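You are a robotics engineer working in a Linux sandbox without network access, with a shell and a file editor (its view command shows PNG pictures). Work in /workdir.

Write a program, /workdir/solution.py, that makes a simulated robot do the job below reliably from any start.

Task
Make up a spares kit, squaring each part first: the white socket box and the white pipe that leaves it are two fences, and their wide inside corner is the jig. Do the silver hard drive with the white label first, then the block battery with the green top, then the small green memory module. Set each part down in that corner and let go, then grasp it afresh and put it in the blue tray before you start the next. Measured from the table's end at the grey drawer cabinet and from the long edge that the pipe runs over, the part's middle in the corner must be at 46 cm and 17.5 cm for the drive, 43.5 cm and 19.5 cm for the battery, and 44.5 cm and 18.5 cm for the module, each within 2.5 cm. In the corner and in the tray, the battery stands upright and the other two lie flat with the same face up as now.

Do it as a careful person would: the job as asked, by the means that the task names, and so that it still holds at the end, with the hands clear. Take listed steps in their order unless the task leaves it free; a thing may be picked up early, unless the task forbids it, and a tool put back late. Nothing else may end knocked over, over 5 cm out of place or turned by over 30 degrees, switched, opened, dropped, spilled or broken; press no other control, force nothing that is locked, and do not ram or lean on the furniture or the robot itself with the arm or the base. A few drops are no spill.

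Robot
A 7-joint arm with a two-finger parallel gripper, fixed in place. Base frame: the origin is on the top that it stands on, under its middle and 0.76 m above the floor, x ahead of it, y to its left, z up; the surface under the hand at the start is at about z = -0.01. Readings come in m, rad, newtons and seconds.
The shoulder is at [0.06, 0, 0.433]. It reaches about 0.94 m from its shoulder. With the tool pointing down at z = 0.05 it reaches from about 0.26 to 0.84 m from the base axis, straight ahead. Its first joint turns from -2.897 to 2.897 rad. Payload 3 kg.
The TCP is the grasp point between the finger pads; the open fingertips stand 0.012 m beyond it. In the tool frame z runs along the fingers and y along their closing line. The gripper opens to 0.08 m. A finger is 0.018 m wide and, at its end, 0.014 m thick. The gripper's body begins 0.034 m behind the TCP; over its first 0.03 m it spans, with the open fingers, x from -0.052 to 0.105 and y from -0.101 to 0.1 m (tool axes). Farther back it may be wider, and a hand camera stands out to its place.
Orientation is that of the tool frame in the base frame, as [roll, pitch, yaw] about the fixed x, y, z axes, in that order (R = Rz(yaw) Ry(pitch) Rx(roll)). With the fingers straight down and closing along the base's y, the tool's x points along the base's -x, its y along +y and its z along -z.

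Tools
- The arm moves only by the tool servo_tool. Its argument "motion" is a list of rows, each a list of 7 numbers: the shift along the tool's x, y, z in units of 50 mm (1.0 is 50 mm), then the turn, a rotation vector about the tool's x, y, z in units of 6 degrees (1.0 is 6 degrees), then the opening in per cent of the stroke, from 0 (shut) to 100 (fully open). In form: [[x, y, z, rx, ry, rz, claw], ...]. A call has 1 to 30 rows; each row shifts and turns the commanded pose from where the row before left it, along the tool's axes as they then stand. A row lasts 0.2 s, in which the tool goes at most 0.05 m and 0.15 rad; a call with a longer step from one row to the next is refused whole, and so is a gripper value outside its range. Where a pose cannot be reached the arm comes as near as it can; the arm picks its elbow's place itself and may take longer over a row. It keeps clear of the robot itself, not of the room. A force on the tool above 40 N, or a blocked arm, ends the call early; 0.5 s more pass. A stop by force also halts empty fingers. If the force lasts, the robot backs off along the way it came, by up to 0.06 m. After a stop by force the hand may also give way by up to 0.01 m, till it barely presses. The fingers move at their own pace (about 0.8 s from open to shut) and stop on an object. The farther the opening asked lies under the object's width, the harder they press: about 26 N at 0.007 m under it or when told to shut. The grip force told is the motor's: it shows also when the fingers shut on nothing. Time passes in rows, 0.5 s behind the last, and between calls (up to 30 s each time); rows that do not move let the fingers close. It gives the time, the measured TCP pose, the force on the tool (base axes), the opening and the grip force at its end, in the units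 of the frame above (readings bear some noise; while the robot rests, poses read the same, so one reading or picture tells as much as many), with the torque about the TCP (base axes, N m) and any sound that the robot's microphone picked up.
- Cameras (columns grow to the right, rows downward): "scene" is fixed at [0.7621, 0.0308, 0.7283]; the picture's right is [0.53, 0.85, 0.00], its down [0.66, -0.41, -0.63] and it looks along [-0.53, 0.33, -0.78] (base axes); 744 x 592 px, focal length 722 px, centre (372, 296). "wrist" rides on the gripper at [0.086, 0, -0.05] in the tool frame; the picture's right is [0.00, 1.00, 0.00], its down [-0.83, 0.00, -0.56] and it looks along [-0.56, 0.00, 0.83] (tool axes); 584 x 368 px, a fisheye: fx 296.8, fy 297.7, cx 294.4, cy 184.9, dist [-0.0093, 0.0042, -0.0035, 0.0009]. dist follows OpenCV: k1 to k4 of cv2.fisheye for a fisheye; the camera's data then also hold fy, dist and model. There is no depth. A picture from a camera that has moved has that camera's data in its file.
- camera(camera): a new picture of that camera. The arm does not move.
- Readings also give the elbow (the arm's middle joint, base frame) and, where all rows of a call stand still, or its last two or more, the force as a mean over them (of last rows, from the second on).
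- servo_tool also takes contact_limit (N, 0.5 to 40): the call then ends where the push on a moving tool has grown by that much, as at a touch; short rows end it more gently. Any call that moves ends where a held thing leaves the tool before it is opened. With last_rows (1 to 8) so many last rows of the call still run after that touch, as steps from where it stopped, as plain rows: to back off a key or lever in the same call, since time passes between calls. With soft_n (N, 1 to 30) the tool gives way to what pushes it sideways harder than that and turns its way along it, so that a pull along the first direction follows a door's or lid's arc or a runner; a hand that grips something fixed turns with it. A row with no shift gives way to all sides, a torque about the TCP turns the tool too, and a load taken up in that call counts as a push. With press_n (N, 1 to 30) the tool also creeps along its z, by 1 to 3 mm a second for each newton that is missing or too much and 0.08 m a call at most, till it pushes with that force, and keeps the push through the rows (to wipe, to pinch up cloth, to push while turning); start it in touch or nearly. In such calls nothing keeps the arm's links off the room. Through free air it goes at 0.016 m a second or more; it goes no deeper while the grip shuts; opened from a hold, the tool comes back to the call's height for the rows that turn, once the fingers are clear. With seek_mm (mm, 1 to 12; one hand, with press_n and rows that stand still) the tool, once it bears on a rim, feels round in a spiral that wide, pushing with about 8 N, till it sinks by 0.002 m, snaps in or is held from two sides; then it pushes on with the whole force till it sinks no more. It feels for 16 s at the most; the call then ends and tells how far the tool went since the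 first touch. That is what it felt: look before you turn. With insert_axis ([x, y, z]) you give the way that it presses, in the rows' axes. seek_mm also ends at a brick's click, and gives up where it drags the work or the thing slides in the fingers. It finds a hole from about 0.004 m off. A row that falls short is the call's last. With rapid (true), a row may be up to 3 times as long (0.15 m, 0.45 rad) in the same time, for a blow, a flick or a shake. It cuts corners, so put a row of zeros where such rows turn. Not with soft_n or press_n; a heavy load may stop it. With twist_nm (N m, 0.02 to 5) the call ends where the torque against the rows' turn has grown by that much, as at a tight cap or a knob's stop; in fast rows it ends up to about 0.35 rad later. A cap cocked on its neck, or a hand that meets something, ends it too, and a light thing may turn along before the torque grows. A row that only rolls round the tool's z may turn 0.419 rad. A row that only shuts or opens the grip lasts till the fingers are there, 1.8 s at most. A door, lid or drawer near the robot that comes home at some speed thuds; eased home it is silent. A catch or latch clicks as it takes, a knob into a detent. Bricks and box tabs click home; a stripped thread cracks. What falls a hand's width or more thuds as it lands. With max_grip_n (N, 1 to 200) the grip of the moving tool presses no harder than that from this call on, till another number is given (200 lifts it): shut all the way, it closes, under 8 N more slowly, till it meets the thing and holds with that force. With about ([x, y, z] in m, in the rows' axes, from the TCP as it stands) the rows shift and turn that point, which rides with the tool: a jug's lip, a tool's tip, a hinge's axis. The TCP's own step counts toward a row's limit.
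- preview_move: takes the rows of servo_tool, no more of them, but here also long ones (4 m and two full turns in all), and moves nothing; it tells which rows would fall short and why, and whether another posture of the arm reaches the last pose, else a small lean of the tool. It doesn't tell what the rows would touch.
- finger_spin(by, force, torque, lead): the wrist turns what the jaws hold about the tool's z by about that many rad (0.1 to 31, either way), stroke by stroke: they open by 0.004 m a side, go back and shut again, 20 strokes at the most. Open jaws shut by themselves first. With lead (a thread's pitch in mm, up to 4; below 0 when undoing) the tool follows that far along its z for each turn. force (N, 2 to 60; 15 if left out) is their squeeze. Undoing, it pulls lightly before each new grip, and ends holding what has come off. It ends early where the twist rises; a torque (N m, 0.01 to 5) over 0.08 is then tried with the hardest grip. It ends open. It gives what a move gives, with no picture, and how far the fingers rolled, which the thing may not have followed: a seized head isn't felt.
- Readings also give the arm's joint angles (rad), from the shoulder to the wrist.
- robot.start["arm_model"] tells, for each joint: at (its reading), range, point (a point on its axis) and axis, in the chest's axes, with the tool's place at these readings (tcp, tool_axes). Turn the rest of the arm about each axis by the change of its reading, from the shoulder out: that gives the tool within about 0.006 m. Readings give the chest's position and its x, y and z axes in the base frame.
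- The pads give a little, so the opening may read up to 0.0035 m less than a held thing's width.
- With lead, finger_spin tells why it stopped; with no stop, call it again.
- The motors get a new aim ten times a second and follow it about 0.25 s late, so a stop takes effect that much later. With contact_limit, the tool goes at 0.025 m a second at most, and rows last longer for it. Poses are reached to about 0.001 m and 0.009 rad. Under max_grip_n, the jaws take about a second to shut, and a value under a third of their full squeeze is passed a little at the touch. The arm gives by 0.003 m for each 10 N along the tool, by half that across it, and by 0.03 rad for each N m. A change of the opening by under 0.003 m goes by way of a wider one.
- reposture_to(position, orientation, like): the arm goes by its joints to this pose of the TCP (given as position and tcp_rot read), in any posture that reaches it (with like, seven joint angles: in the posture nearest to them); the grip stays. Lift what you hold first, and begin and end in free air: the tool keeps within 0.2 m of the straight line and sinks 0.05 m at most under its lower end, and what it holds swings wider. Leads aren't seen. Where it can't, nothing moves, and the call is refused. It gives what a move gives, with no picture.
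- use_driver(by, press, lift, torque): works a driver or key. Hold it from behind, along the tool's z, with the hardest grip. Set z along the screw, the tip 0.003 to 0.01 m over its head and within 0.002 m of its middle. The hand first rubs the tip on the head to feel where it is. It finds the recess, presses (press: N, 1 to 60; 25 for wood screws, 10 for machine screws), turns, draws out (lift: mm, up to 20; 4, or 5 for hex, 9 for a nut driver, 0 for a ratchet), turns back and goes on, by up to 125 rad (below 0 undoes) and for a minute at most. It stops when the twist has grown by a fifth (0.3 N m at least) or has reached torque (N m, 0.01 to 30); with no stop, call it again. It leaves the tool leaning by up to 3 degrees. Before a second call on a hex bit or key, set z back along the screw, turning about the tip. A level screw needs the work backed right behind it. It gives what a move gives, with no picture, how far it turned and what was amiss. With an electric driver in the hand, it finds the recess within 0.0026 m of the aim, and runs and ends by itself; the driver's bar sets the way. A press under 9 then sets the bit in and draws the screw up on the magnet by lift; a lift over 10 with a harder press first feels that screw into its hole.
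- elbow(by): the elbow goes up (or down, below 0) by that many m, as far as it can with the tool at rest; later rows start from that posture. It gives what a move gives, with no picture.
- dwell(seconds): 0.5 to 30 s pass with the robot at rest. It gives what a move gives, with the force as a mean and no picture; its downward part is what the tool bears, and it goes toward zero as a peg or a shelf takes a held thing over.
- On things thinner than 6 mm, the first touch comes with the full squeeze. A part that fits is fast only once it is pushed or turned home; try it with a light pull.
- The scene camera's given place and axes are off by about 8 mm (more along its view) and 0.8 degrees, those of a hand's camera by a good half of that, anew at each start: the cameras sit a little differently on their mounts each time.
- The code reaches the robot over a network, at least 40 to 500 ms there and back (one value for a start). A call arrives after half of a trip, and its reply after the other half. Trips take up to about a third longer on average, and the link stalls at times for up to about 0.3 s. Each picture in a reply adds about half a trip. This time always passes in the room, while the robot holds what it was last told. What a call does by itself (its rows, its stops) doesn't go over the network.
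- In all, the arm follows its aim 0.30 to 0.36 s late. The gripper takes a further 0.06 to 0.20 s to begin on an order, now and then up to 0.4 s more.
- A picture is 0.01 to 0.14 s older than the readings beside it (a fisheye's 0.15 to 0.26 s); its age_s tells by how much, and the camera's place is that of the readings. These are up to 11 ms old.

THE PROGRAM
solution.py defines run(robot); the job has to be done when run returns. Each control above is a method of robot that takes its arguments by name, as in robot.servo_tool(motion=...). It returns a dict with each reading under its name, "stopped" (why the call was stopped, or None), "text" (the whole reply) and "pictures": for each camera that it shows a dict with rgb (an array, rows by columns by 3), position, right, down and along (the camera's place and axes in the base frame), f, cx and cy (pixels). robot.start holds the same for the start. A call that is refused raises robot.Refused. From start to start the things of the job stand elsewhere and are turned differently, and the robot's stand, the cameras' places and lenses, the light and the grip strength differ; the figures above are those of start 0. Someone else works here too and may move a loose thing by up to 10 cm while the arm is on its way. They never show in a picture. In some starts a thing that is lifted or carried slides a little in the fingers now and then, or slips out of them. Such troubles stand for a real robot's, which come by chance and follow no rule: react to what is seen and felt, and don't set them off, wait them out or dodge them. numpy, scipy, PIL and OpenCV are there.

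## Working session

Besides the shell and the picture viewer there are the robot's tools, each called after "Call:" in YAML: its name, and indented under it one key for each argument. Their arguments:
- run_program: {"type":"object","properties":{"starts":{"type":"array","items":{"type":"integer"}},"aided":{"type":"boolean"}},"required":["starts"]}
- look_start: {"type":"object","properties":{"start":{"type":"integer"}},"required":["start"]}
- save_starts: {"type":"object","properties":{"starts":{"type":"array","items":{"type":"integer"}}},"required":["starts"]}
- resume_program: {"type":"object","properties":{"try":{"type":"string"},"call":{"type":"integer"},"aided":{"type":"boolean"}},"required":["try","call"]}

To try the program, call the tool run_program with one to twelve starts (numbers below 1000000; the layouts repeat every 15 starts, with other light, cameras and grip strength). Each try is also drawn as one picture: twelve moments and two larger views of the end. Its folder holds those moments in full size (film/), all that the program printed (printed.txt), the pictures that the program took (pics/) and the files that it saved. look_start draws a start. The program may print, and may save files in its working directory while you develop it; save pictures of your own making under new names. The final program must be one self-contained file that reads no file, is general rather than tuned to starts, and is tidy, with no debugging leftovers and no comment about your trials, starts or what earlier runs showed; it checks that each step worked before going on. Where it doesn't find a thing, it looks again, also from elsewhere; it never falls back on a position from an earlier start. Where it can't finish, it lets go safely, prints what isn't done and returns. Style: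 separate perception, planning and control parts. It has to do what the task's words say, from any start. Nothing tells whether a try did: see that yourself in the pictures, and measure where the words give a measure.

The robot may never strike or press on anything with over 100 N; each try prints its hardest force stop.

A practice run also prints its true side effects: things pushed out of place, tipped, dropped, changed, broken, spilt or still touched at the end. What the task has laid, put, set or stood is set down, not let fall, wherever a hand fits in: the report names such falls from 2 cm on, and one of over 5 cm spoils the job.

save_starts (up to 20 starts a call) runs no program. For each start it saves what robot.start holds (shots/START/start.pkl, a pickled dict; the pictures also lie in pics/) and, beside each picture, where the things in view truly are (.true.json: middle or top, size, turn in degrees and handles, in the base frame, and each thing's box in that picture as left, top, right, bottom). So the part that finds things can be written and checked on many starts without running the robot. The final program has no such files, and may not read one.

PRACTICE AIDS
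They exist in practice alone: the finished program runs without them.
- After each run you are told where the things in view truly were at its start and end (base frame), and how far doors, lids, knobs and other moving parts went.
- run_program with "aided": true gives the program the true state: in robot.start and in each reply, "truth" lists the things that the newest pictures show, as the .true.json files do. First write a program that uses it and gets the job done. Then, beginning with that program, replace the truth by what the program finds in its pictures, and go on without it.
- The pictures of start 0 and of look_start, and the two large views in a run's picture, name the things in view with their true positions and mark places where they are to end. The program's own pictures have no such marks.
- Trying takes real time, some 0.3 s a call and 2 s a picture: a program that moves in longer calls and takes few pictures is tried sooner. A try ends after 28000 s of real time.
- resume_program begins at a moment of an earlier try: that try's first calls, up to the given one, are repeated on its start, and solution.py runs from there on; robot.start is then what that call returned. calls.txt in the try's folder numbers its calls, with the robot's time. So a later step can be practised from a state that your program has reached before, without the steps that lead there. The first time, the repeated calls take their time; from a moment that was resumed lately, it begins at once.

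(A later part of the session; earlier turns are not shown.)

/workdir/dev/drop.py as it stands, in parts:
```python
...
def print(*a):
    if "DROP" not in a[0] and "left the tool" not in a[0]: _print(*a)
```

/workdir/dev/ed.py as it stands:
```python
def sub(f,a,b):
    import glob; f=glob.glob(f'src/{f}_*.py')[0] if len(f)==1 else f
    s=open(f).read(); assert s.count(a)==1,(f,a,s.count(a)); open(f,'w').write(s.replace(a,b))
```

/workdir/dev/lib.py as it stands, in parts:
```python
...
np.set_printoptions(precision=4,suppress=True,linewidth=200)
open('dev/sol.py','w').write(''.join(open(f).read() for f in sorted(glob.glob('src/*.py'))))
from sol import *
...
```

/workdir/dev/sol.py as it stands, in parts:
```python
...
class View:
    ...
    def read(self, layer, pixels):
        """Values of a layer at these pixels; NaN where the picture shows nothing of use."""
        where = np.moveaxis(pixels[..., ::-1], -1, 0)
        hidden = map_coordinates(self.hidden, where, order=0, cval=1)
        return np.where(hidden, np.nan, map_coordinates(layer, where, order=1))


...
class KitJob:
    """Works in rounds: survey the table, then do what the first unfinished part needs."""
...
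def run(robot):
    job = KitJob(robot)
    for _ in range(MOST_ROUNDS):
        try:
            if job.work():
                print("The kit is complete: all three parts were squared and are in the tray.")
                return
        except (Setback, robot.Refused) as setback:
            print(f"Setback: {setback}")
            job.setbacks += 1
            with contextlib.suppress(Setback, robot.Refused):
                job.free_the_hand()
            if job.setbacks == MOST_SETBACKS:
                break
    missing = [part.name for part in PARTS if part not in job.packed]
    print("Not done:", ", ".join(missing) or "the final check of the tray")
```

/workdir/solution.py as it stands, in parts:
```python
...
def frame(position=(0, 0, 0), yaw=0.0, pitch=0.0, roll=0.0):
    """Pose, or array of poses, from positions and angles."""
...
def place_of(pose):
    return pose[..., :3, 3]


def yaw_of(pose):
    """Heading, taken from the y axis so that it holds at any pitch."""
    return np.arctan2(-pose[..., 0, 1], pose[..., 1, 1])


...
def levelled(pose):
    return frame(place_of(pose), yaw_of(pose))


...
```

Call:
run_program:
  starts: [47,48,49,50,51,52,53,54,55,56,57,58]
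  aided: true

```text
start 47: the program ran to its end; ended at 507 s after 250 calls; force stops 0; side effects: none; picture: runs/028_start47/film.png
truly, at the start (base frame, m): spare hard drive middle [0.278, 0.377, 0.004], turned 8.0 degrees; orange work table top [-0.372, 0.29, 0.0], turned 0.0 degrees; blue parts tray top [0.27, 0.189, 0.003], turned 3.0 degrees; block battery middle [0.37, 0.496, 0.024], turned 0.0 degrees; spare memory module middle [0.495, 0.402, 0.002], turned -12.0 degrees; hair dryer plug middle [-0.065, 0.475, 0.049], turned 0.0 degrees; socket box switch middle [0.145, 0.476, 0.045], turned to 12.0 degrees (shut -12.0, open 12.0); hair dryer cord middle [-0.108, 0.226, 0.006]; network plug middle [-0.134, 0.586, 0.005], turned -47.0 degrees; network plug middle [-0.163, 0.573, 0.005], turned -17.0 degrees; slim disc drive middle [-0.294, 0.38, 0.027], turned -4.0 degrees; usb plug middle [-0.273, 0.541, 0.004], turned 178.0 degrees; three-pin plug middle [-0.265, 0.621, 0.02], turned 25.0 degrees; phone charger usb plug middle [-0.308, 0.575, 0.012], turned -179.0 degrees; tweezers leg middle [-0.372, 0.392, 0.024], turned to -0.0 degrees (shut 0.0, open 5.0); spare white lead middle [-0.32, 0.597, 0.016]
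truly, at the end (base frame, m): spare hard drive middle [0.304, 0.189, 0.008], turned -177.0 degrees; orange work table top [-0.372, 0.29, 0.0], turned 0.0 degrees; blue parts tray top [0.27, 0.189, 0.003], turned 3.0 degrees; block battery middle [0.333, 0.139, 0.028], turned -177.0 degrees; spare memory module middle [0.213, 0.202, 0.006], turned 93.0 degrees; block battery middle [0.42, 0.469, 0.024], turned -15.0 degrees; flux cleaner bottle trigger middle [0.47, 0.669, 0.18], turned to -0.0 degrees (shut 0.0, open 20.0); socket box switch middle [0.145, 0.476, 0.045], turned to 12.0 degrees (shut -12.0, open 12.0); flux cleaner bottle middle [0.46, 0.64, 0.112], turned -110.0 degrees; dusting brush middle [0.469, 0.213, 0.004], turned 84.0 degrees; blue parts tray middle [0.27, 0.189, 0.009], turned 3.0 degrees; insulating tape middle [0.32, 0.64, 0.01], turned 0.0 degrees; foam wiping pad middle [0.225, 0.64, 0.012]
truly, parts that move: socket box switch turns from -12 (shut) to 12 (open) degrees: 12 at the start, 12 to 12 on the way, 12 at the end; tweezers leg turns from 0 (shut) to 5 (open) degrees: -0 at the start, -0 to -0 on the way, -0 at the end; flux cleaner bottle trigger turns from 0 (shut) to 20 (open) degrees: -0 at the start, -0 to -0 on the way, -0 at the end; top spares cabinet drawer slides from 0 (shut) to 355 (open) mm: 0 at the start, 0 to 0 on the way, 0 at the end; second spares cabinet drawer slides from 0 (shut) to 355 (open) mm: 0 at the start, 0 to 0 on the way, 0 at the end
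The kit is complete: all three parts were squared and are in the tray.

start 48: the program ran to its end; ended at 500 s after 267 calls; force stops 0; side effects: none; picture: runs/028_start48/film.png
truly, at the start (base frame, m): spare hard drive middle [0.442, 0.31, 0.004], turned 8.0 degrees; blue parts tray top [0.399, 0.12, 0.003], turned 3.0 degrees; block battery middle [0.5, 0.38, 0.024], turned -140.0 degrees; spare memory module middle [0.603, 0.314, 0.002], turned -12.0 degrees; socket box switch middle [0.245, 0.376, 0.045], turned to 12.0 degrees (shut -12.0, open 12.0); hair dryer plug middle [0.035, 0.375, 0.049], turned 0.0 degrees; foam wiping pad middle [0.325, 0.54, 0.012]; insulating tape middle [0.42, 0.54, 0.01], turned 0.0 degrees; network plug middle [-0.034, 0.486, 0.005], turned -47.0 degrees; flux cleaner bottle trigger middle [0.57, 0.569, 0.18], turned to -0.0 degrees (shut 0.0, open 20.0); network plug middle [-0.063, 0.473, 0.005], turned -17.0 degrees; flux cleaner bottle middle [0.56, 0.54, 0.112], turned -110.0 degrees; block battery middle [0.549, 0.4, 0.024], turned -15.0 degrees
truly, at the end (base frame, m): spare hard drive middle [0.367, 0.118, 0.008], turned 93.0 degrees; blue parts tray top [0.399, 0.12, 0.003], turned 3.0 degrees; block battery middle [0.452, 0.172, 0.028], turned -87.0 degrees; spare memory module middle [0.449, 0.103, 0.006], turned 3.0 degrees; flux cleaner bottle trigger middle [0.57, 0.569, 0.18], turned to -0.0 degrees (shut 0.0, open 20.0); block battery middle [0.549, 0.4, 0.024], turned -15.0 degrees; flux cleaner bottle middle [0.56, 0.54, 0.112], turned -110.0 degrees; dusting brush middle [0.598, 0.144, 0.004], turned 84.0 degrees; socket box switch middle [0.245, 0.376, 0.045],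 turned to 12.0 degrees (shut -12.0, open 12.0); blue parts tray middle [0.399, 0.12, 0.009], turned 3.0 degrees; insulating tape middle [0.42, 0.54, 0.01], turned 0.0 degrees; foam wiping pad middle [0.325, 0.54, 0.012]
truly, parts that move: socket box switch turns from -12 (shut) to 12 (open) degrees: 12 at the start, 12 to 12 on the way, 12 at the end; flux cleaner bottle trigger turns from 0 (shut) to 20 (open) degrees: -0 at the start, -0 to -0 on the way, -0 at the end; second spares cabinet drawer slides from 0 (shut) to 355 (open) mm: 0 at the start, 0 to 0 on the way, 0 at the end
The kit is complete: all three parts were squared and are in the tray.

start 49: the program ran to its end; ended at 428 s after 253 calls; force stops 0; side effects: none; picture: runs/028_start49/film.png
truly, at the start (base frame, m): spare hard drive middle [0.359, 0.438, -0.006], turned -127.0 degrees; orange work table top [0.751, 0.978, -0.01], turned -135.0 degrees; blue parts tray top [0.221, 0.599, -0.007], turned -132.0 degrees; block battery middle [0.39, 0.368, 0.014], turned -121.0 degrees; spare memory module middle [0.237, 0.322, -0.008], turned -147.0 degrees; flux cleaner bottle trigger middle [0.423, 0.114, 0.17], turned to -0.0 degrees (shut 0.0, open 20.0); flux cleaner bottle middle [0.41, 0.141, 0.102], turned 115.0 degrees; block battery middle [0.313, 0.295, 0.014], turned -150.0 degrees; insulating tape middle [0.509, 0.24, 0.0], turned -135.0 degrees; foam wiping pad middle [0.576, 0.308, 0.002]; socket box switch middle [0.517, 0.48, 0.035], turned to 12.0 degrees (shut -12.0, open 12.0); dusting brush middle [0.097, 0.441, -0.006], turned -51.0 degrees; blue parts tray middle [0.221, 0.599, -0.001], turned -132.0 degrees
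truly, at the end (base frame, m): spare hard drive middle [0.244, 0.624, -0.002], turned 138.0 degrees; blue parts tray top [0.222, 0.6, -0.007], turned -132.0 degrees; block battery middle [0.154, 0.585, 0.018], turned -42.0 degrees; spare memory module middle [0.202, 0.548, -0.004], turned -132.0 degrees; socket box switch middle [0.517, 0.48, 0.035], turned to 12.0 degrees (shut -12.0, open 12.0); blue parts tray middle [0.222, 0.6, -0.001], turned -132.0 degrees; block battery middle [0.313, 0.295, 0.014], turned -150.0 degrees; dusting brush middle [0.097, 0.441, -0.006], turned -51.0 degrees; hair dryer plug middle [0.665, 0.629, 0.039], turned -135.0 degrees; flux cleaner bottle trigger middle [0.423, 0.114, 0.17], turned to -0.0 degrees (shut 0.0, open 20.0); foam wiping pad middle [0.576, 0.308, 0.002]; flux cleaner bottle middle [0.41, 0.141, 0.102], turned 115.0 degrees
truly, parts that move: flux cleaner bottle trigger turns from 0 (shut) to 20 (open) degrees: -0 at the start, -0 to -0 on the way, -0 at the end; socket box switch turns from -12 (shut) to 12 (open) degrees: 12 at the start, 12 to 12 on the way, 12 at the end; top spares cabinet drawer slides from 0 (shut) to 355 (open) mm: 0 at the start, 0 to 0 on the way, 0 at the end
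The kit is complete: all three parts were squared and are in the tray.

start 50: the program ran to its end; ended at 1468 s after 753 calls; force stops 0; side effects: none; picture: runs/028_start50/film.png
truly, at the start (base frame, m): spare hard drive middle [0.404, 0.482, -0.006], turned -126.0 degrees; orange work table top [0.751, 0.978, -0.01], turned -135.0 degrees; blue parts tray top [0.267, 0.593, -0.007], turned -132.0 degrees; block battery middle [0.438, 0.344, 0.014], turned -74.0 degrees; spare memory module middle [0.276, 0.335, -0.008], turned -147.0 degrees; flux cleaner bottle trigger middle [0.423, 0.114, 0.17], turned to -0.0 degrees (shut 0.0, open 20.0); flux cleaner bottle middle [0.41, 0.142, 0.102], turned 115.0 degrees; insulating tape middle [0.509, 0.241, 0.0], turned -135.0 degrees; block battery middle [0.359, 0.289, 0.014], turned -150.0 degrees; foam wiping pad middle [0.576, 0.308, 0.002]
truly, at the end (base frame, m): spare hard drive middle [0.287, 0.616, -0.002], turned -42.0 degrees; blue parts tray top [0.266, 0.592, -0.007], turned -132.0 degrees; block battery middle [0.2, 0.577, 0.018], turned -42.0 degrees; spare memory module middle [0.246, 0.541, -0.004], turned -132.0 degrees; socket box switch middle [0.517, 0.48, 0.035], turned to 12.0 degrees (shut -12.0, open 12.0); blue parts tray middle [0.266, 0.592, -0.001], turned -132.0 degrees; block battery middle [0.359, 0.289, 0.014], turned -150.0 degrees; dusting brush middle [0.143, 0.435, -0.006], turned -51.0 degrees; hair dryer plug middle [0.665, 0.629, 0.039], turned -135.0 degrees; foam wiping pad middle [0.576, 0.308, 0.002]; flux cleaner bottle trigger middle [0.423, 0.114, 0.17], turned to -0.0 degrees (shut 0.0, open 20.0); insulating tape middle [0.509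, 0.241, 0.0], turned -135.0 degrees; flux cleaner bottle middle [0.41, 0.142, 0.102], turned 115.0 degrees
truly, parts that move: flux cleaner bottle trigger turns from 0 (shut) to 20 (open) degrees: -0 at the start, -0 to -0 on the way, -0 at the end; socket box switch turns from -12 (shut) to 12 (open) degrees: 12 at the start, 12 to 12 on the way, 12 at the end; top spares cabinet drawer slides from 0 (shut) to 355 (open) mm: 0 at the start, 0 to 0 on the way, 0 at the end; second spares cabinet drawer slides from 0 (shut) to 355 (open) mm: 0 at the start, 0 to 0 on the way, 0 at the end
Setback: the fingers do not hold the part by its sides
Setback: the held thing left the tool; the commanded pose is now the measured one
Setback: the held thing left the tool; the commanded pose is now the measured one
Setback: the fingers do not hold the part by its sides
Setback: the held thing left the tool; the commanded pose is now the measured one
Setback: the held thing left the tool; the commanded pose is now the measured one
The kit is complete: all three parts were squared and are in the tray.

start 51: the program ran to its end; ended at 1088 s after 622 calls; force stops 0; side effects: none; picture: runs/028_start51/film.png
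truly, at the start (base frame, m): spare hard drive middle [0.384, 0.305, -0.006], turned -127.0 degrees; orange work table top [0.751, 0.907, -0.01], turned -135.0 degrees; blue parts tray top [0.206, 0.461, -0.007], turned -132.0 degrees; block battery middle [0.328, 0.221, 0.014], turned -15.0 degrees; spare memory module middle [0.231, 0.292, -0.008], turned -147.0 degrees; socket box switch middle [0.517, 0.41, 0.035], turned to 12.0 degrees (shut -12.0, open 12.0); flux cleaner bottle trigger middle [0.423, 0.043, 0.17], turned to -0.0 degrees (shut 0.0, open 20.0); flux cleaner bottle middle [0.41, 0.071, 0.102], turned 115.0 degrees; insulating tape middle [0.509, 0.17, 0.0], turned -135.0 degrees; foam wiping pad middle [0.576, 0.237, 0.002]; block battery middle [0.298, 0.157, 0.014], turned -150.0 degrees; blue parts tray middle [0.206, 0.461, -0.001], turned -132.0 degrees; hair dryer plug middle [0.665, 0.559, 0.039], turned -135.0 degrees; dusting brush middle [0.082, 0.303, -0.006], turned -51.0 degrees
truly, at the end (base frame, m): spare hard drive middle [0.229, 0.486, -0.002], turned 138.0 degrees; blue parts tray top [0.206, 0.461, -0.007], turned -132.0 degrees; block battery middle [0.202, 0.399, 0.018], turned 48.0 degrees; spare memory module middle [0.163, 0.439, -0.004], turned -132.0 degrees; socket box switch middle [0.517, 0.41, 0.035], turned to 12.0 degrees (shut -12.0, open 12.0); blue parts tray middle [0.206, 0.461, -0.001], turned -132.0 degrees; block battery middle [0.298, 0.157, 0.014], turned -150.0 degrees; flux cleaner bottle trigger middle [0.423, 0.043, 0.17], turned to -0.0 degrees (shut 0.0, open 20.0); flux cleaner bottle middle [0.41, 0.071, 0.102], turned 115.0 degrees; dusting brush middle [0.082, 0.303, -0.006], turned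 -51.0 degrees; insulating tape middle [0.509, 0.17, 0.0], turned -135.0 degrees; foam wiping pad middle [0.576, 0.237, 0.002]; hair dryer plug middle [0.665, 0.559, 0.039], turned -135.0 degrees
truly, parts that move: socket box switch turns from -12 (shut) to 12 (open) degrees: 12 at the start, 12 to 12 on the way, 12 at the end; flux cleaner bottle trigger turns from 0 (shut) to 20 (open) degrees: -0 at the start, -0 to -0 on the way, -0 at the end
Setback: the held thing left the tool; the commanded pose is now the measured one
Setback: the held thing left the tool; the commanded pose is now the measured one
Setback: the fingers do not hold the part by its sides
Setback: the held thing left the tool; the commanded pose is now the measured one
Setback: the fingers do not hold the part by its sides
The kit is complete: all three parts were squared and are in the tray.

start 52: the program ran to its end; ended at 476 s after 248 calls; force stops 0; side effects: none; picture: runs/028_start52/film.png
truly, at the start (base frame, m): spare hard drive middle [0.406, 0.345, -0.006], turned -127.0 degrees; blue parts tray top [0.274, 0.476, -0.007], turned -132.0 degrees; block battery middle [0.404, 0.241, 0.014], turned -3.0 degrees; spare memory module middle [0.278, 0.292, -0.008], turned -147.0 degrees; blue parts tray middle [0.274, 0.476, -0.001], turned -132.0 degrees; dusting brush middle [0.15, 0.318, -0.006], turned -51.0 degrees; socket box switch middle [0.517, 0.41, 0.035], turned to 12.0 degrees (shut -12.0, open 12.0)
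truly, at the end (base frame, m): spare hard drive middle [0.297, 0.5, -0.002], turned -42.0 degrees; blue parts tray top [0.273, 0.476, -0.007], turned -132.0 degrees; block battery middle [0.207, 0.462, 0.018], turned 138.0 degrees; spare memory module middle [0.257, 0.428, -0.004], turned -132.0 degrees; socket box switch middle [0.517, 0.41, 0.035], turned to 12.0 degrees (shut -12.0, open 12.0); blue parts tray middle [0.273, 0.476, -0.001], turned -132.0 degrees; block battery middle [0.366, 0.172, 0.014], turned -150.0 degrees; flux cleaner bottle trigger middle [0.423, 0.043, 0.17], turned to -0.0 degrees (shut 0.0, open 20.0); dusting brush middle [0.15, 0.318, -0.006], turned -51.0 degrees; foam wiping pad middle [0.576, 0.237, 0.002]; flux cleaner bottle middle [0.41, 0.071, 0.102], turned 115.0 degrees; insulating tape middle [0.509, 0.17, 0.0], turned -135.0 degrees; hair dryer plug middle [0.665, 0.559, 0.039], turned -135.0 degrees
truly, parts that move: socket box switch turns from -12 (shut) to 12 (open) degrees: 12 at the start, 12 to 12 on the way, 12 at the end; flux cleaner bottle trigger turns from 0 (shut) to 20 (open) degrees: -0 at the start, -0 to -0 on the way, -0 at the end
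The kit is complete: all three parts were squared and are in the tray.

start 53: the program ran to its end; ended at 489 s after 250 calls; force stops 0; side effects: none; picture: runs/028_start53/film.png
truly, at the start (base frame, m): spare hard drive middle [0.544, 0.01, -0.006], turned -172.0 degrees; blue parts tray top [0.471, 0.23, -0.007], turned -177.0 degrees; block battery middle [0.39, -0.016, 0.014], turned -28.0 degrees; spare memory module middle [0.317, 0.045, -0.008], turned 168.0 degrees; flux cleaner bottle trigger middle [0.329, -0.219, 0.17], turned to -0.0 degrees (shut 0.0, open 20.0); flux cleaner bottle middle [0.34, -0.19, 0.102], turned 70.0 degrees; insulating tape middle [0.48, -0.19, 0.0], turned 180.0 degrees; foam wiping pad middle [0.575, -0.19, 0.002]; block battery middle [0.321, -0.05, 0.014], turned 165.0 degrees; socket box switch middle [0.655, -0.026, 0.035], turned to 12.0 degrees (shut -12.0, open 12.0)
truly, at the end (base frame, m): spare hard drive middle [0.504, 0.233, -0.002], turned -87.0 degrees; blue parts tray top [0.471, 0.23, -0.007], turned -177.0 degrees; block battery middle [0.417, 0.268, 0.018], turned 93.0 degrees; spare memory module middle [0.424, 0.203, -0.004], turned 3.0 degrees; socket box switch middle [0.655, -0.026, 0.035], turned to 12.0 degrees (shut -12.0, open 12.0); blue parts tray middle [0.471, 0.23, -0.001], turned -177.0 degrees; block battery middle [0.321, -0.05, 0.014], turned 165.0 degrees; flux cleaner bottle trigger middle [0.329, -0.219, 0.17], turned to -0.0 degrees (shut 0.0, open 20.0); dusting brush middle [0.272, 0.206, -0.006], turned -96.0 degrees; flux cleaner bottle middle [0.34, -0.19, 0.102], turned 70.0 degrees; insulating tape middle [0.48, -0.19, 0.0], turned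 180.0 degrees; foam wiping pad middle [0.575, -0.19, 0.002]
truly, parts that move: flux cleaner bottle trigger turns from 0 (shut) to 20 (open) degrees: -0 at the start, -0 to -0 on the way, -0 at the end; socket box switch turns from -12 (shut) to 12 (open) degrees: 12 at the start, 12 to 12 on the way, 12 at the end; top spares cabinet drawer slides from 0 (shut) to 355 (open) mm: 0 at the start, 0 to 0 on the way, 0 at the end
The kit is complete: all three parts were squared and are in the tray.

start 54: the program ran to its end; ended at 798 s after 425 calls; force stops 0; side effects: none; picture: runs/028_start54/film.png
truly, at the start (base frame, m): spare hard drive middle [0.406, 0.414, -0.006], turned -127.0 degrees; blue parts tray top [0.22, 0.474, -0.007], turned -132.0 degrees; block battery middle [0.373, 0.288, 0.014], turned -14.0 degrees; spare memory module middle [0.197, 0.303, -0.008], turned -147.0 degrees; blue parts tray middle [0.22, 0.474, -0.001], turned -132.0 degrees; dusting brush middle [0.096, 0.317, -0.006], turned -51.0 degrees
truly, at the end (base frame, m): spare hard drive middle [0.241, 0.501, -0.002], turned 138.0 degrees; blue parts tray top [0.22, 0.475, -0.007], turned -132.0 degrees; block battery middle [0.152, 0.463, 0.018], turned -42.0 degrees; spare memory module middle [0.205, 0.424, -0.004], turned -132.0 degrees; socket box switch middle [0.517, 0.41, 0.035], turned to 12.0 degrees (shut -12.0, open 12.0); blue parts tray middle [0.22, 0.475, -0.001], turned -132.0 degrees; block battery middle [0.312, 0.17, 0.014], turned -150.0 degrees; dusting brush middle [0.096, 0.317, -0.006], turned -51.0 degrees; flux cleaner bottle trigger middle [0.423, 0.043, 0.17], turned to -0.0 degrees (shut 0.0, open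 20.0); flux cleaner bottle middle [0.41, 0.071, 0.102], turned 115.0 degrees; foam wiping pad middle [0.576, 0.237, 0.002]; insulating tape middle [0.509, 0.17, 0.0], turned -135.0 degrees; hair dryer plug middle [0.665, 0.559, 0.039], turned -135.0 degrees
truly, parts that move: socket box switch turns from -12 (shut) to 12 (open) degrees: 12 at the start, 12 to 12 on the way, 12 at the end; flux cleaner bottle trigger turns from 0 (shut) to 20 (open) degrees: -0 at the start, -0 to -0 on the way, -0 at the end
Setback: the held thing left the tool; the commanded pose is now the measured one
Setback: the held thing left the tool; the commanded pose is now the measured one
The kit is complete: all three parts were squared and are in the tray.

start 55: the program ran to its end; ended at 745 s after 405 calls; force stops 0; side effects: none; picture: runs/028_start55/film.png
truly, at the start (base frame, m): spare hard drive middle [0.444, 0.42, -0.006], turned -127.0 degrees; orange work table top [0.786, 0.942, -0.01], turned -135.0 degrees; blue parts tray top [0.304, 0.516, -0.007], turned -132.0 degrees; block battery middle [0.426, 0.262, 0.014], turned -42.0 degrees; spare memory module middle [0.356, 0.335, -0.008], turned -147.0 degrees; dusting brush middle [0.18, 0.358, -0.006], turned -51.0 degrees; blue parts tray middle [0.304, 0.516, -0.001], turned -132.0 degrees; block battery middle [0.396, 0.212, 0.014], turned -150.0 degrees; flux cleaner bottle middle [0.445, 0.106, 0.102], turned 115.0 degrees; flux cleaner bottle trigger middle [0.458, 0.078, 0.17], turned to -0.0 degrees (shut 0.0, open 20.0); socket box switch middle [0.552, 0.445, 0.035], turned to 12.0 degrees (shut -12.0, open 12.0); insulating tape middle [0.544, 0.205, 0.0], turned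 -135.0 degrees; foam wiping pad middle [0.612, 0.272, 0.002]
truly, at the end (base frame, m): spare hard drive middle [0.326, 0.543, -0.002], turned 138.0 degrees; blue parts tray top [0.304, 0.517, -0.007], turned -132.0 degrees; block battery middle [0.237, 0.503, 0.018], turned -42.0 degrees; spare memory module middle [0.287, 0.463, -0.004], turned 48.0 degrees; socket box switch middle [0.552, 0.445, 0.035], turned to 12.0 degrees (shut -12.0, open 12.0); blue parts tray middle [0.304, 0.517, -0.001], turned -132.0 degrees; block battery middle [0.396, 0.212, 0.014], turned -150.0 degrees; dusting brush middle [0.18, 0.358, -0.006], turned -51.0 degrees; flux cleaner bottle trigger middle [0.458, 0.078, 0.17], turned to -0.0 degrees (shut 0.0, open 20.0); foam wiping pad middle [0.612, 0.272, 0.002]; flux cleaner bottle middle [0.445, 0.106, 0.102], turned 115.0 degrees; insulating tape middle [0.544, 0.205, 0.0], turned -135.0 degrees; hair dryer plug middle [0.7, 0.594, 0.039], turned -135.0 degrees
truly, parts that move: flux cleaner bottle trigger turns from 0 (shut) to 20 (open) degrees: -0 at the start, -0 to -0 on the way, -0 at the end; socket box switch turns from -12 (shut) to 12 (open) degrees: 12 at the start, 12 to 12 on the way, 12 at the end
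Setback: the held thing left the tool; the commanded pose is now the measured one
Setback: stopped in row 4: the held thing left the tool; the commanded pose is now the measured one
The kit is complete: all three parts were squared and are in the tray.

start 56: the program ran to its end; ended at 447 s after 254 calls; force stops 0; side effects: none; picture: runs/028_start56/film.png
truly, at the start (base frame, m): spare hard drive middle [0.32, 0.405, 0.004], turned 8.0 degrees; blue parts tray top [0.309, 0.22, 0.003], turned 3.0 degrees; block battery middle [0.361, 0.51, 0.024], turned 128.0 degrees; spare memory module middle [0.492, 0.398, 0.002], turned -12.0 degrees; block battery middle [0.459, 0.5, 0.024], turned -15.0 degrees; flux cleaner bottle trigger middle [0.47, 0.669, 0.18], turned to -0.0 degrees (shut 0.0, open 20.0); flux cleaner bottle middle [0.46, 0.64, 0.112], turned -110.0 degrees; blue parts tray middle [0.309, 0.22, 0.009], turned 3.0 degrees; socket box switch middle [0.145, 0.476, 0.045], turned to 12.0 degrees (shut -12.0, open 12.0); dusting brush middle [0.508, 0.244, 0.004], turned 84.0 degrees; insulating tape middle [0.32, 0.64, 0.01], turned 0.0 degrees; foam wiping pad middle [0.225, 0.64, 0.012]
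truly, at the end (base frame, m): spare hard drive middle [0.276, 0.217, 0.007], turned -87.0 degrees; orange work table top [-0.372, 0.29, 0.0], turned 0.0 degrees; blue parts tray top [0.309, 0.22, 0.003], turned 3.0 degrees; block battery middle [0.362, 0.264, 0.028], turned 93.0 degrees; spare memory module middle [0.357, 0.199, 0.005], turned 3.0 degrees; block battery middle [0.459, 0.5, 0.024], turned -15.0 degrees; flux cleaner bottle middle [0.46, 0.64, 0.112], turned -110.0 degrees; socket box switch middle [0.145, 0.476, 0.045], turned to 12.0 degrees (shut -12.0, open 12.0); dusting brush middle [0.508, 0.244, 0.004], turned 84.0 degrees; blue parts tray middle [0.309, 0.22, 0.009], turned 3.0 degrees; insulating tape middle [0.32, 0.64, 0.01], turned 0.0 degrees; foam wiping pad middle [0.225, 0.64, 0.012]
truly, parts that move: flux cleaner bottle trigger turns from 0 (shut) to 20 (open) degrees: -0 at the start, -0 to -0 on the way, -0 at the end; socket box switch turns from -12 (shut) to 12 (open) degrees: 12 at the start, 12 to 12 on the way, 12 at the end; top spares cabinet drawer slides from 0 (shut) to 355 (open) mm: 0 at the start, 0 to 0 on the way, 0 at the end; second spares cabinet drawer slides from 0 (shut) to 355 (open) mm: 0 at the start, 0 to 0 on the way, 0 at the end
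The kit is complete: all three parts were squared and are in the tray.

start 57: the program ran to its end; ended at 541 s after 245 calls; force stops 0; side effects: none; picture: runs/028_start57/film.png
truly, at the start (base frame, m): spare hard drive middle [0.521, 0.076, -0.006], turned -172.0 degrees; orange work table top [1.173, 0.11, -0.01], turned 180.0 degrees; blue parts tray top [0.53, 0.209, -0.007], turned -177.0 degrees; block battery middle [0.489, -0.136, 0.014], turned 62.0 degrees; spare memory module middle [0.432, 0.02, -0.008], turned 168.0 degrees; blue parts tray middle [0.53, 0.209, -0.001], turned -177.0 degrees; dusting brush middle [0.331, 0.185, -0.006], turned -96.0 degrees; block battery middle [0.38, -0.071, 0.014], turned 165.0 degrees; socket box switch middle [0.655, -0.076, 0.035], turned to 12.0 degrees (shut -12.0, open 12.0)
truly, at the end (base frame, m): spare hard drive middle [0.561, 0.211, -0.002], turned -87.0 degrees; blue parts tray top [0.53, 0.209, -0.007], turned -177.0 degrees; block battery middle [0.473, 0.247, 0.018], turned -87.0 degrees; spare memory module middle [0.48, 0.183, -0.004], turned 3.0 degrees; socket box switch middle [0.655, -0.076, 0.035], turned to 12.0 degrees (shut -12.0, open 12.0); blue parts tray middle [0.53, 0.209, -0.001], turned -177.0 degrees; block battery middle [0.38, -0.071, 0.014], turned 165.0 degrees; dusting brush middle [0.331, 0.185, -0.006], turned -96.0 degrees; hair dryer plug middle [0.865, -0.075, 0.039], turned 180.0 degrees; flux cleaner bottle trigger middle [0.329, -0.269, 0.17], turned to -0.0 degrees (shut 0.0, open 20.0); foam wiping pad middle [0.575, -0.24, 0.002]; flux cleaner bottle middle [0.34, -0.24, 0.102], turned 70.0 degrees; insulating tape middle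 [0.48, -0.24, 0.0], turned 180.0 degrees
truly, parts that move: socket box switch turns from -12 (shut) to 12 (open) degrees: 12 at the start, 12 to 12 on the way, 12 at the end; flux cleaner bottle trigger turns from 0 (shut) to 20 (open) degrees: -0 at the start, -0 to -0 on the way, -0 at the end
The kit is complete: all three parts were squared and are in the tray.

start 58: the program ran to its end; ended at 446 s after 241 calls; force stops 0; side effects: none; picture: runs/028_start58/film.png
truly, at the start (base frame, m): spare hard drive middle [0.399, 0.38, -0.006], turned -127.0 degrees; orange work table top [0.751, 0.907, -0.01], turned -135.0 degrees; blue parts tray top [0.266, 0.484, -0.007], turned -132.0 degrees; block battery middle [0.385, 0.279, 0.014], turned 110.0 degrees; spare memory module middle [0.266, 0.246, -0.008], turned -147.0 degrees; block battery middle [0.358, 0.18, 0.014], turned -150.0 degrees; socket box switch middle [0.517, 0.41, 0.035], turned to 12.0 degrees (shut -12.0, open 12.0); flux cleaner bottle trigger middle [0.423, 0.043, 0.17], turned to -0.0 degrees (shut 0.0, open 20.0); flux cleaner bottle middle [0.41, 0.071, 0.102], turned 115.0 degrees; insulating tape middle [0.509, 0.17, 0.0], turned -135.0 degrees; blue parts tray middle [0.266, 0.484, -0.001], turned -132.0 degrees; foam wiping pad middle [0.576, 0.237, 0.002]; dusting brush middle [0.142, 0.326, -0.006], turned -51.0 degrees; hair dryer plug middle [0.665, 0.559, 0.039], turned -135.0 degrees
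truly, at the end (base frame, m): spare hard drive middle [0.287, 0.507, -0.002], turned 138.0 degrees; blue parts tray top [0.266, 0.484, -0.007], turned -132.0 degrees; block battery middle [0.198, 0.469, 0.018], turned 138.0 degrees; spare memory module middle [0.245, 0.431, -0.004], turned 48.0 degrees; socket box switch middle [0.517, 0.41, 0.035], turned to 12.0 degrees (shut -12.0, open 12.0); blue parts tray middle [0.266, 0.484, -0.001], turned -132.0 degrees; block battery middle [0.358, 0.18, 0.014], turned -150.0 degrees; dusting brush middle [0.142, 0.326, -0.006], turned -51.0 degrees; flux cleaner bottle trigger middle [0.423, 0.043, 0.17], turned to -0.0 degrees (shut 0.0, open 20.0); foam wiping pad middle [0.576, 0.237, 0.002]; flux cleaner bottle middle [0.41, 0.071, 0.102], turned 115.0 degrees; insulating tape middle [0.509, 0.17, 0.0], turned -135.0 degrees; hair dryer plug middle [0.665, 0.559, 0.039], turned -135.0 degrees
truly, parts that move: socket box switch turns from -12 (shut) to 12 (open) degrees: 12 at the start, 12 to 12 on the way, 12 at the end; flux cleaner bottle trigger turns from 0 (shut) to 20 (open) degrees: -0 at the start, -0 to -0 on the way, -0 at the end
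The kit is complete: all three parts were squared and are in the tray.
```

```bash
cd /workdir && cat > dev/margins.py <<'E'
# worst figures per run: calibration, sighting errors, merits, corner misses
import re,sys,glob,numpy as np
for r in sorted(glob.glob(f'runs/{sys.argv[1]}*/log.txt')):
    L=open(r).read(); fl=lambda s:np.array(s.split(),float)
    cal=[np.abs(fl(m)).max() for m in re.findall(r'CAL \[[^]]*\] \[([^]]*)\]',L)]
    L2=L[[m.start() for m in re.finditer('CAL',L)][-1]:]
    m={k:min([float(x) for x in re.findall(r'\n +'+k+r' .* m([\d.]+)',L2)]+[9]) for k in('tray18','drive7','battery45','module2')}
    look=re.findall(r'LOOK .* err \[([^]]*)\].* m([\d.]+) moved',L)
    tr=[float(x) for x in re.findall(r'TRAY pic\d+ tray ([\d.]+)',L)]
    jig=[f"{a[0]}{'' if b=='True' else '!'}{np.hypot(*fl(c)):.0f}" for a,b,c in re.findall(r'INJIG (\w).*? (True|False) \[[^]]*\] \[([^]]*)\]',L)]
    F=max(np.linalg.norm(np.array(x.split(','),float)) for x in re.findall(r' F \[([^]]*)\]',L))
    print(r[9:-8],'cal',np.round(cal),'minm',*[f'{v:.2f}' for v in m.values()],f"look e{max(np.hypot(*fl(a)) for a,b in look):.1f} m{min(float(b) for a,b in look):.2f} tray {min(tr):.2f}",*jig,f'F{F:.0f}','astray',len(re.findall('ASTRAY',L))//2,'none',len(re.findall('ASTRAY.*None',L)),'snd',L.count('SOUND'))
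E
python3 dev/margins.py 028; grep -h SOUND runs/028*/log.txt | cut -c1-120 | head -5
```

```text
start47 cal [7. 6.] minm 0.63 0.69 0.34 0.56 look e1.4 m0.41 tray 1.00 h16 b6 m13 F2 astray 0 none 0 snd 0
start48 cal [5. 6.] minm 0.68 0.76 0.44 0.58 look e1.4 m0.42 tray 0.95 h15 b6 m14 F3 astray 1 none 0 snd 0
start49 cal [7. 8.] minm 0.80 0.80 0.43 0.71 look e1.7 m0.47 tray 0.92 h14 b4 m12 F2 astray 0 none 0 snd 0
start50 cal [2. 5.] minm 0.71 0.28 0.34 0.63 look e1.0 m0.46 tray 0.92 h13 h15 h14 b8 m13 F6 astray 9 none 0 snd 0
start51 cal [ 7. 12.] minm 0.64 0.38 0.30 0.34 look e5.4 m0.30 tray 0.93 h14 h16 b6 b9 m13 m14 F4 astray 6 none 0 snd 0
start52 cal [2. 6.] minm 0.66 0.81 0.46 0.76 look e0.9 m0.48 tray 0.91 h15 b7 m12 F2 astray 0 none 0 snd 0
start53 cal [5. 7.] minm 0.73 0.75 0.31 0.63 look e1.1 m0.50 tray 0.93 h14 b6 m11 F2 astray 0 none 0 snd 0
start54 cal [5. 6.] minm 0.75 0.80 0.40 0.63 look e2.2 m0.30 tray 0.87 h14 h17 b4 m13 F2 astray 2 none 0 snd 0
start55 cal [4. 7.] minm 0.69 0.70 0.45 0.79 look e1.1 m0.42 tray 0.90 h16 h14 b6 m13 F2 astray 2 none 0 snd 0
start56 cal [8. 8.] minm 0.76 0.67 0.32 0.61 look e0.9 m0.35 tray 0.92 h15 b5 m13 F2 astray 0 none 0 snd 0
start57 cal [6. 9.] minm 0.65 0.74 0.35 0.71 look e1.3 m0.47 tray 0.87 h15 b6 m14 F2 astray 0 none 0 snd 0
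start58 cal [10. 11.] minm 0.68 0.61 0.40 0.64 look e1.6 m0.60 tray 0.91 h14 b6 m13 F2 astray 0 none 0 snd 0
```

```bash
cd /workdir && python3 - <<'E'
import sys,re,ast,glob; sys.path.insert(0,'dev')
from ed import sub
sub('e','''    job = KitJob(robot)
''','''    job = KitJob(robot)
    troubles = Setback, robot.Refused, ValueError, cv2.error    # the last two: unusable pictures
''')
sub('e','''        except (Setback, robot.Refused) as setback:
            print(f"Setback: {setback}")''','''        except troubles as trouble:
            print(f"Setback: {trouble}")''')
sub('e','contextlib.suppress(Setback, robot.Refused)','contextlib.suppress(*troubles)')
src=''.join(open(f).read() for f in sorted(glob.glob('src/*.py')))
names=set()
for n in ast.walk(ast.parse(src)):
    if isinstance(n,(ast.FunctionDef,ast.ClassDef)): names.add(n.name)
    if isinstance(n,ast.Name) and isinstance(n.ctx,ast.Store): names.add(n.id)
    if isinstance(n,ast.alias): names.add(n.asname or n.name)
print('unused:',[n for n in names if len(re.findall(r'\b'+n+r'\b',src))<2])
for f in ast.walk(ast.parse(src)):
    if isinstance(f,ast.FunctionDef):
        st={n.id for n in ast.walk(f) if isinstance(n,ast.Name) and isinstance(n.ctx,ast.Store)}|{a.arg for a in f.args.args}
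        ld={n.id for n in ast.walk(f) if isinstance(n,ast.Name) and isinstance(n.ctx,ast.Load)}
        if st-ld-{'_','self'}: print(f.name,st-ld-{'_','self'})
E
grep -n -i -E "truth|debug|trial|start [0-9]|earlier run|open\(|pickle|TODO" src/*.py; awk 'length>100{print FILENAME":"FNR": "length}' src/*.py
```

```text
unused: ['levelled', 'run']
search {'score'}
```

```bash
cd /workdir && python3 - <<'E'
import sys; sys.path.insert(0,'dev')
from ed import sub
sub('a','''def levelled(pose):
    return frame(place_of(pose), yaw_of(pose))


''','')
sub('c','''a leaning or fallen part rests as it should.''','''a leaning, fallen or overturned part rests as it should.''')
E
awk 'length>100{print FILENAME":"FNR": "length}' src/*.py; cat src/*.py > solution.py; python3 -c "import solution" && wc -l solution.py && md5sum solution.py; tail -c 200 solution.py
```

```text
1429 solution.py
a137647f319104579cf1d992fb2c9fff  solution.py
 job.setbacks == MOST_SETBACKS:
                break
    missing = [part.name for part in PARTS if part not in job.packed]
    print("Not done:", ", ".join(missing) or "the final check of the tray")
```

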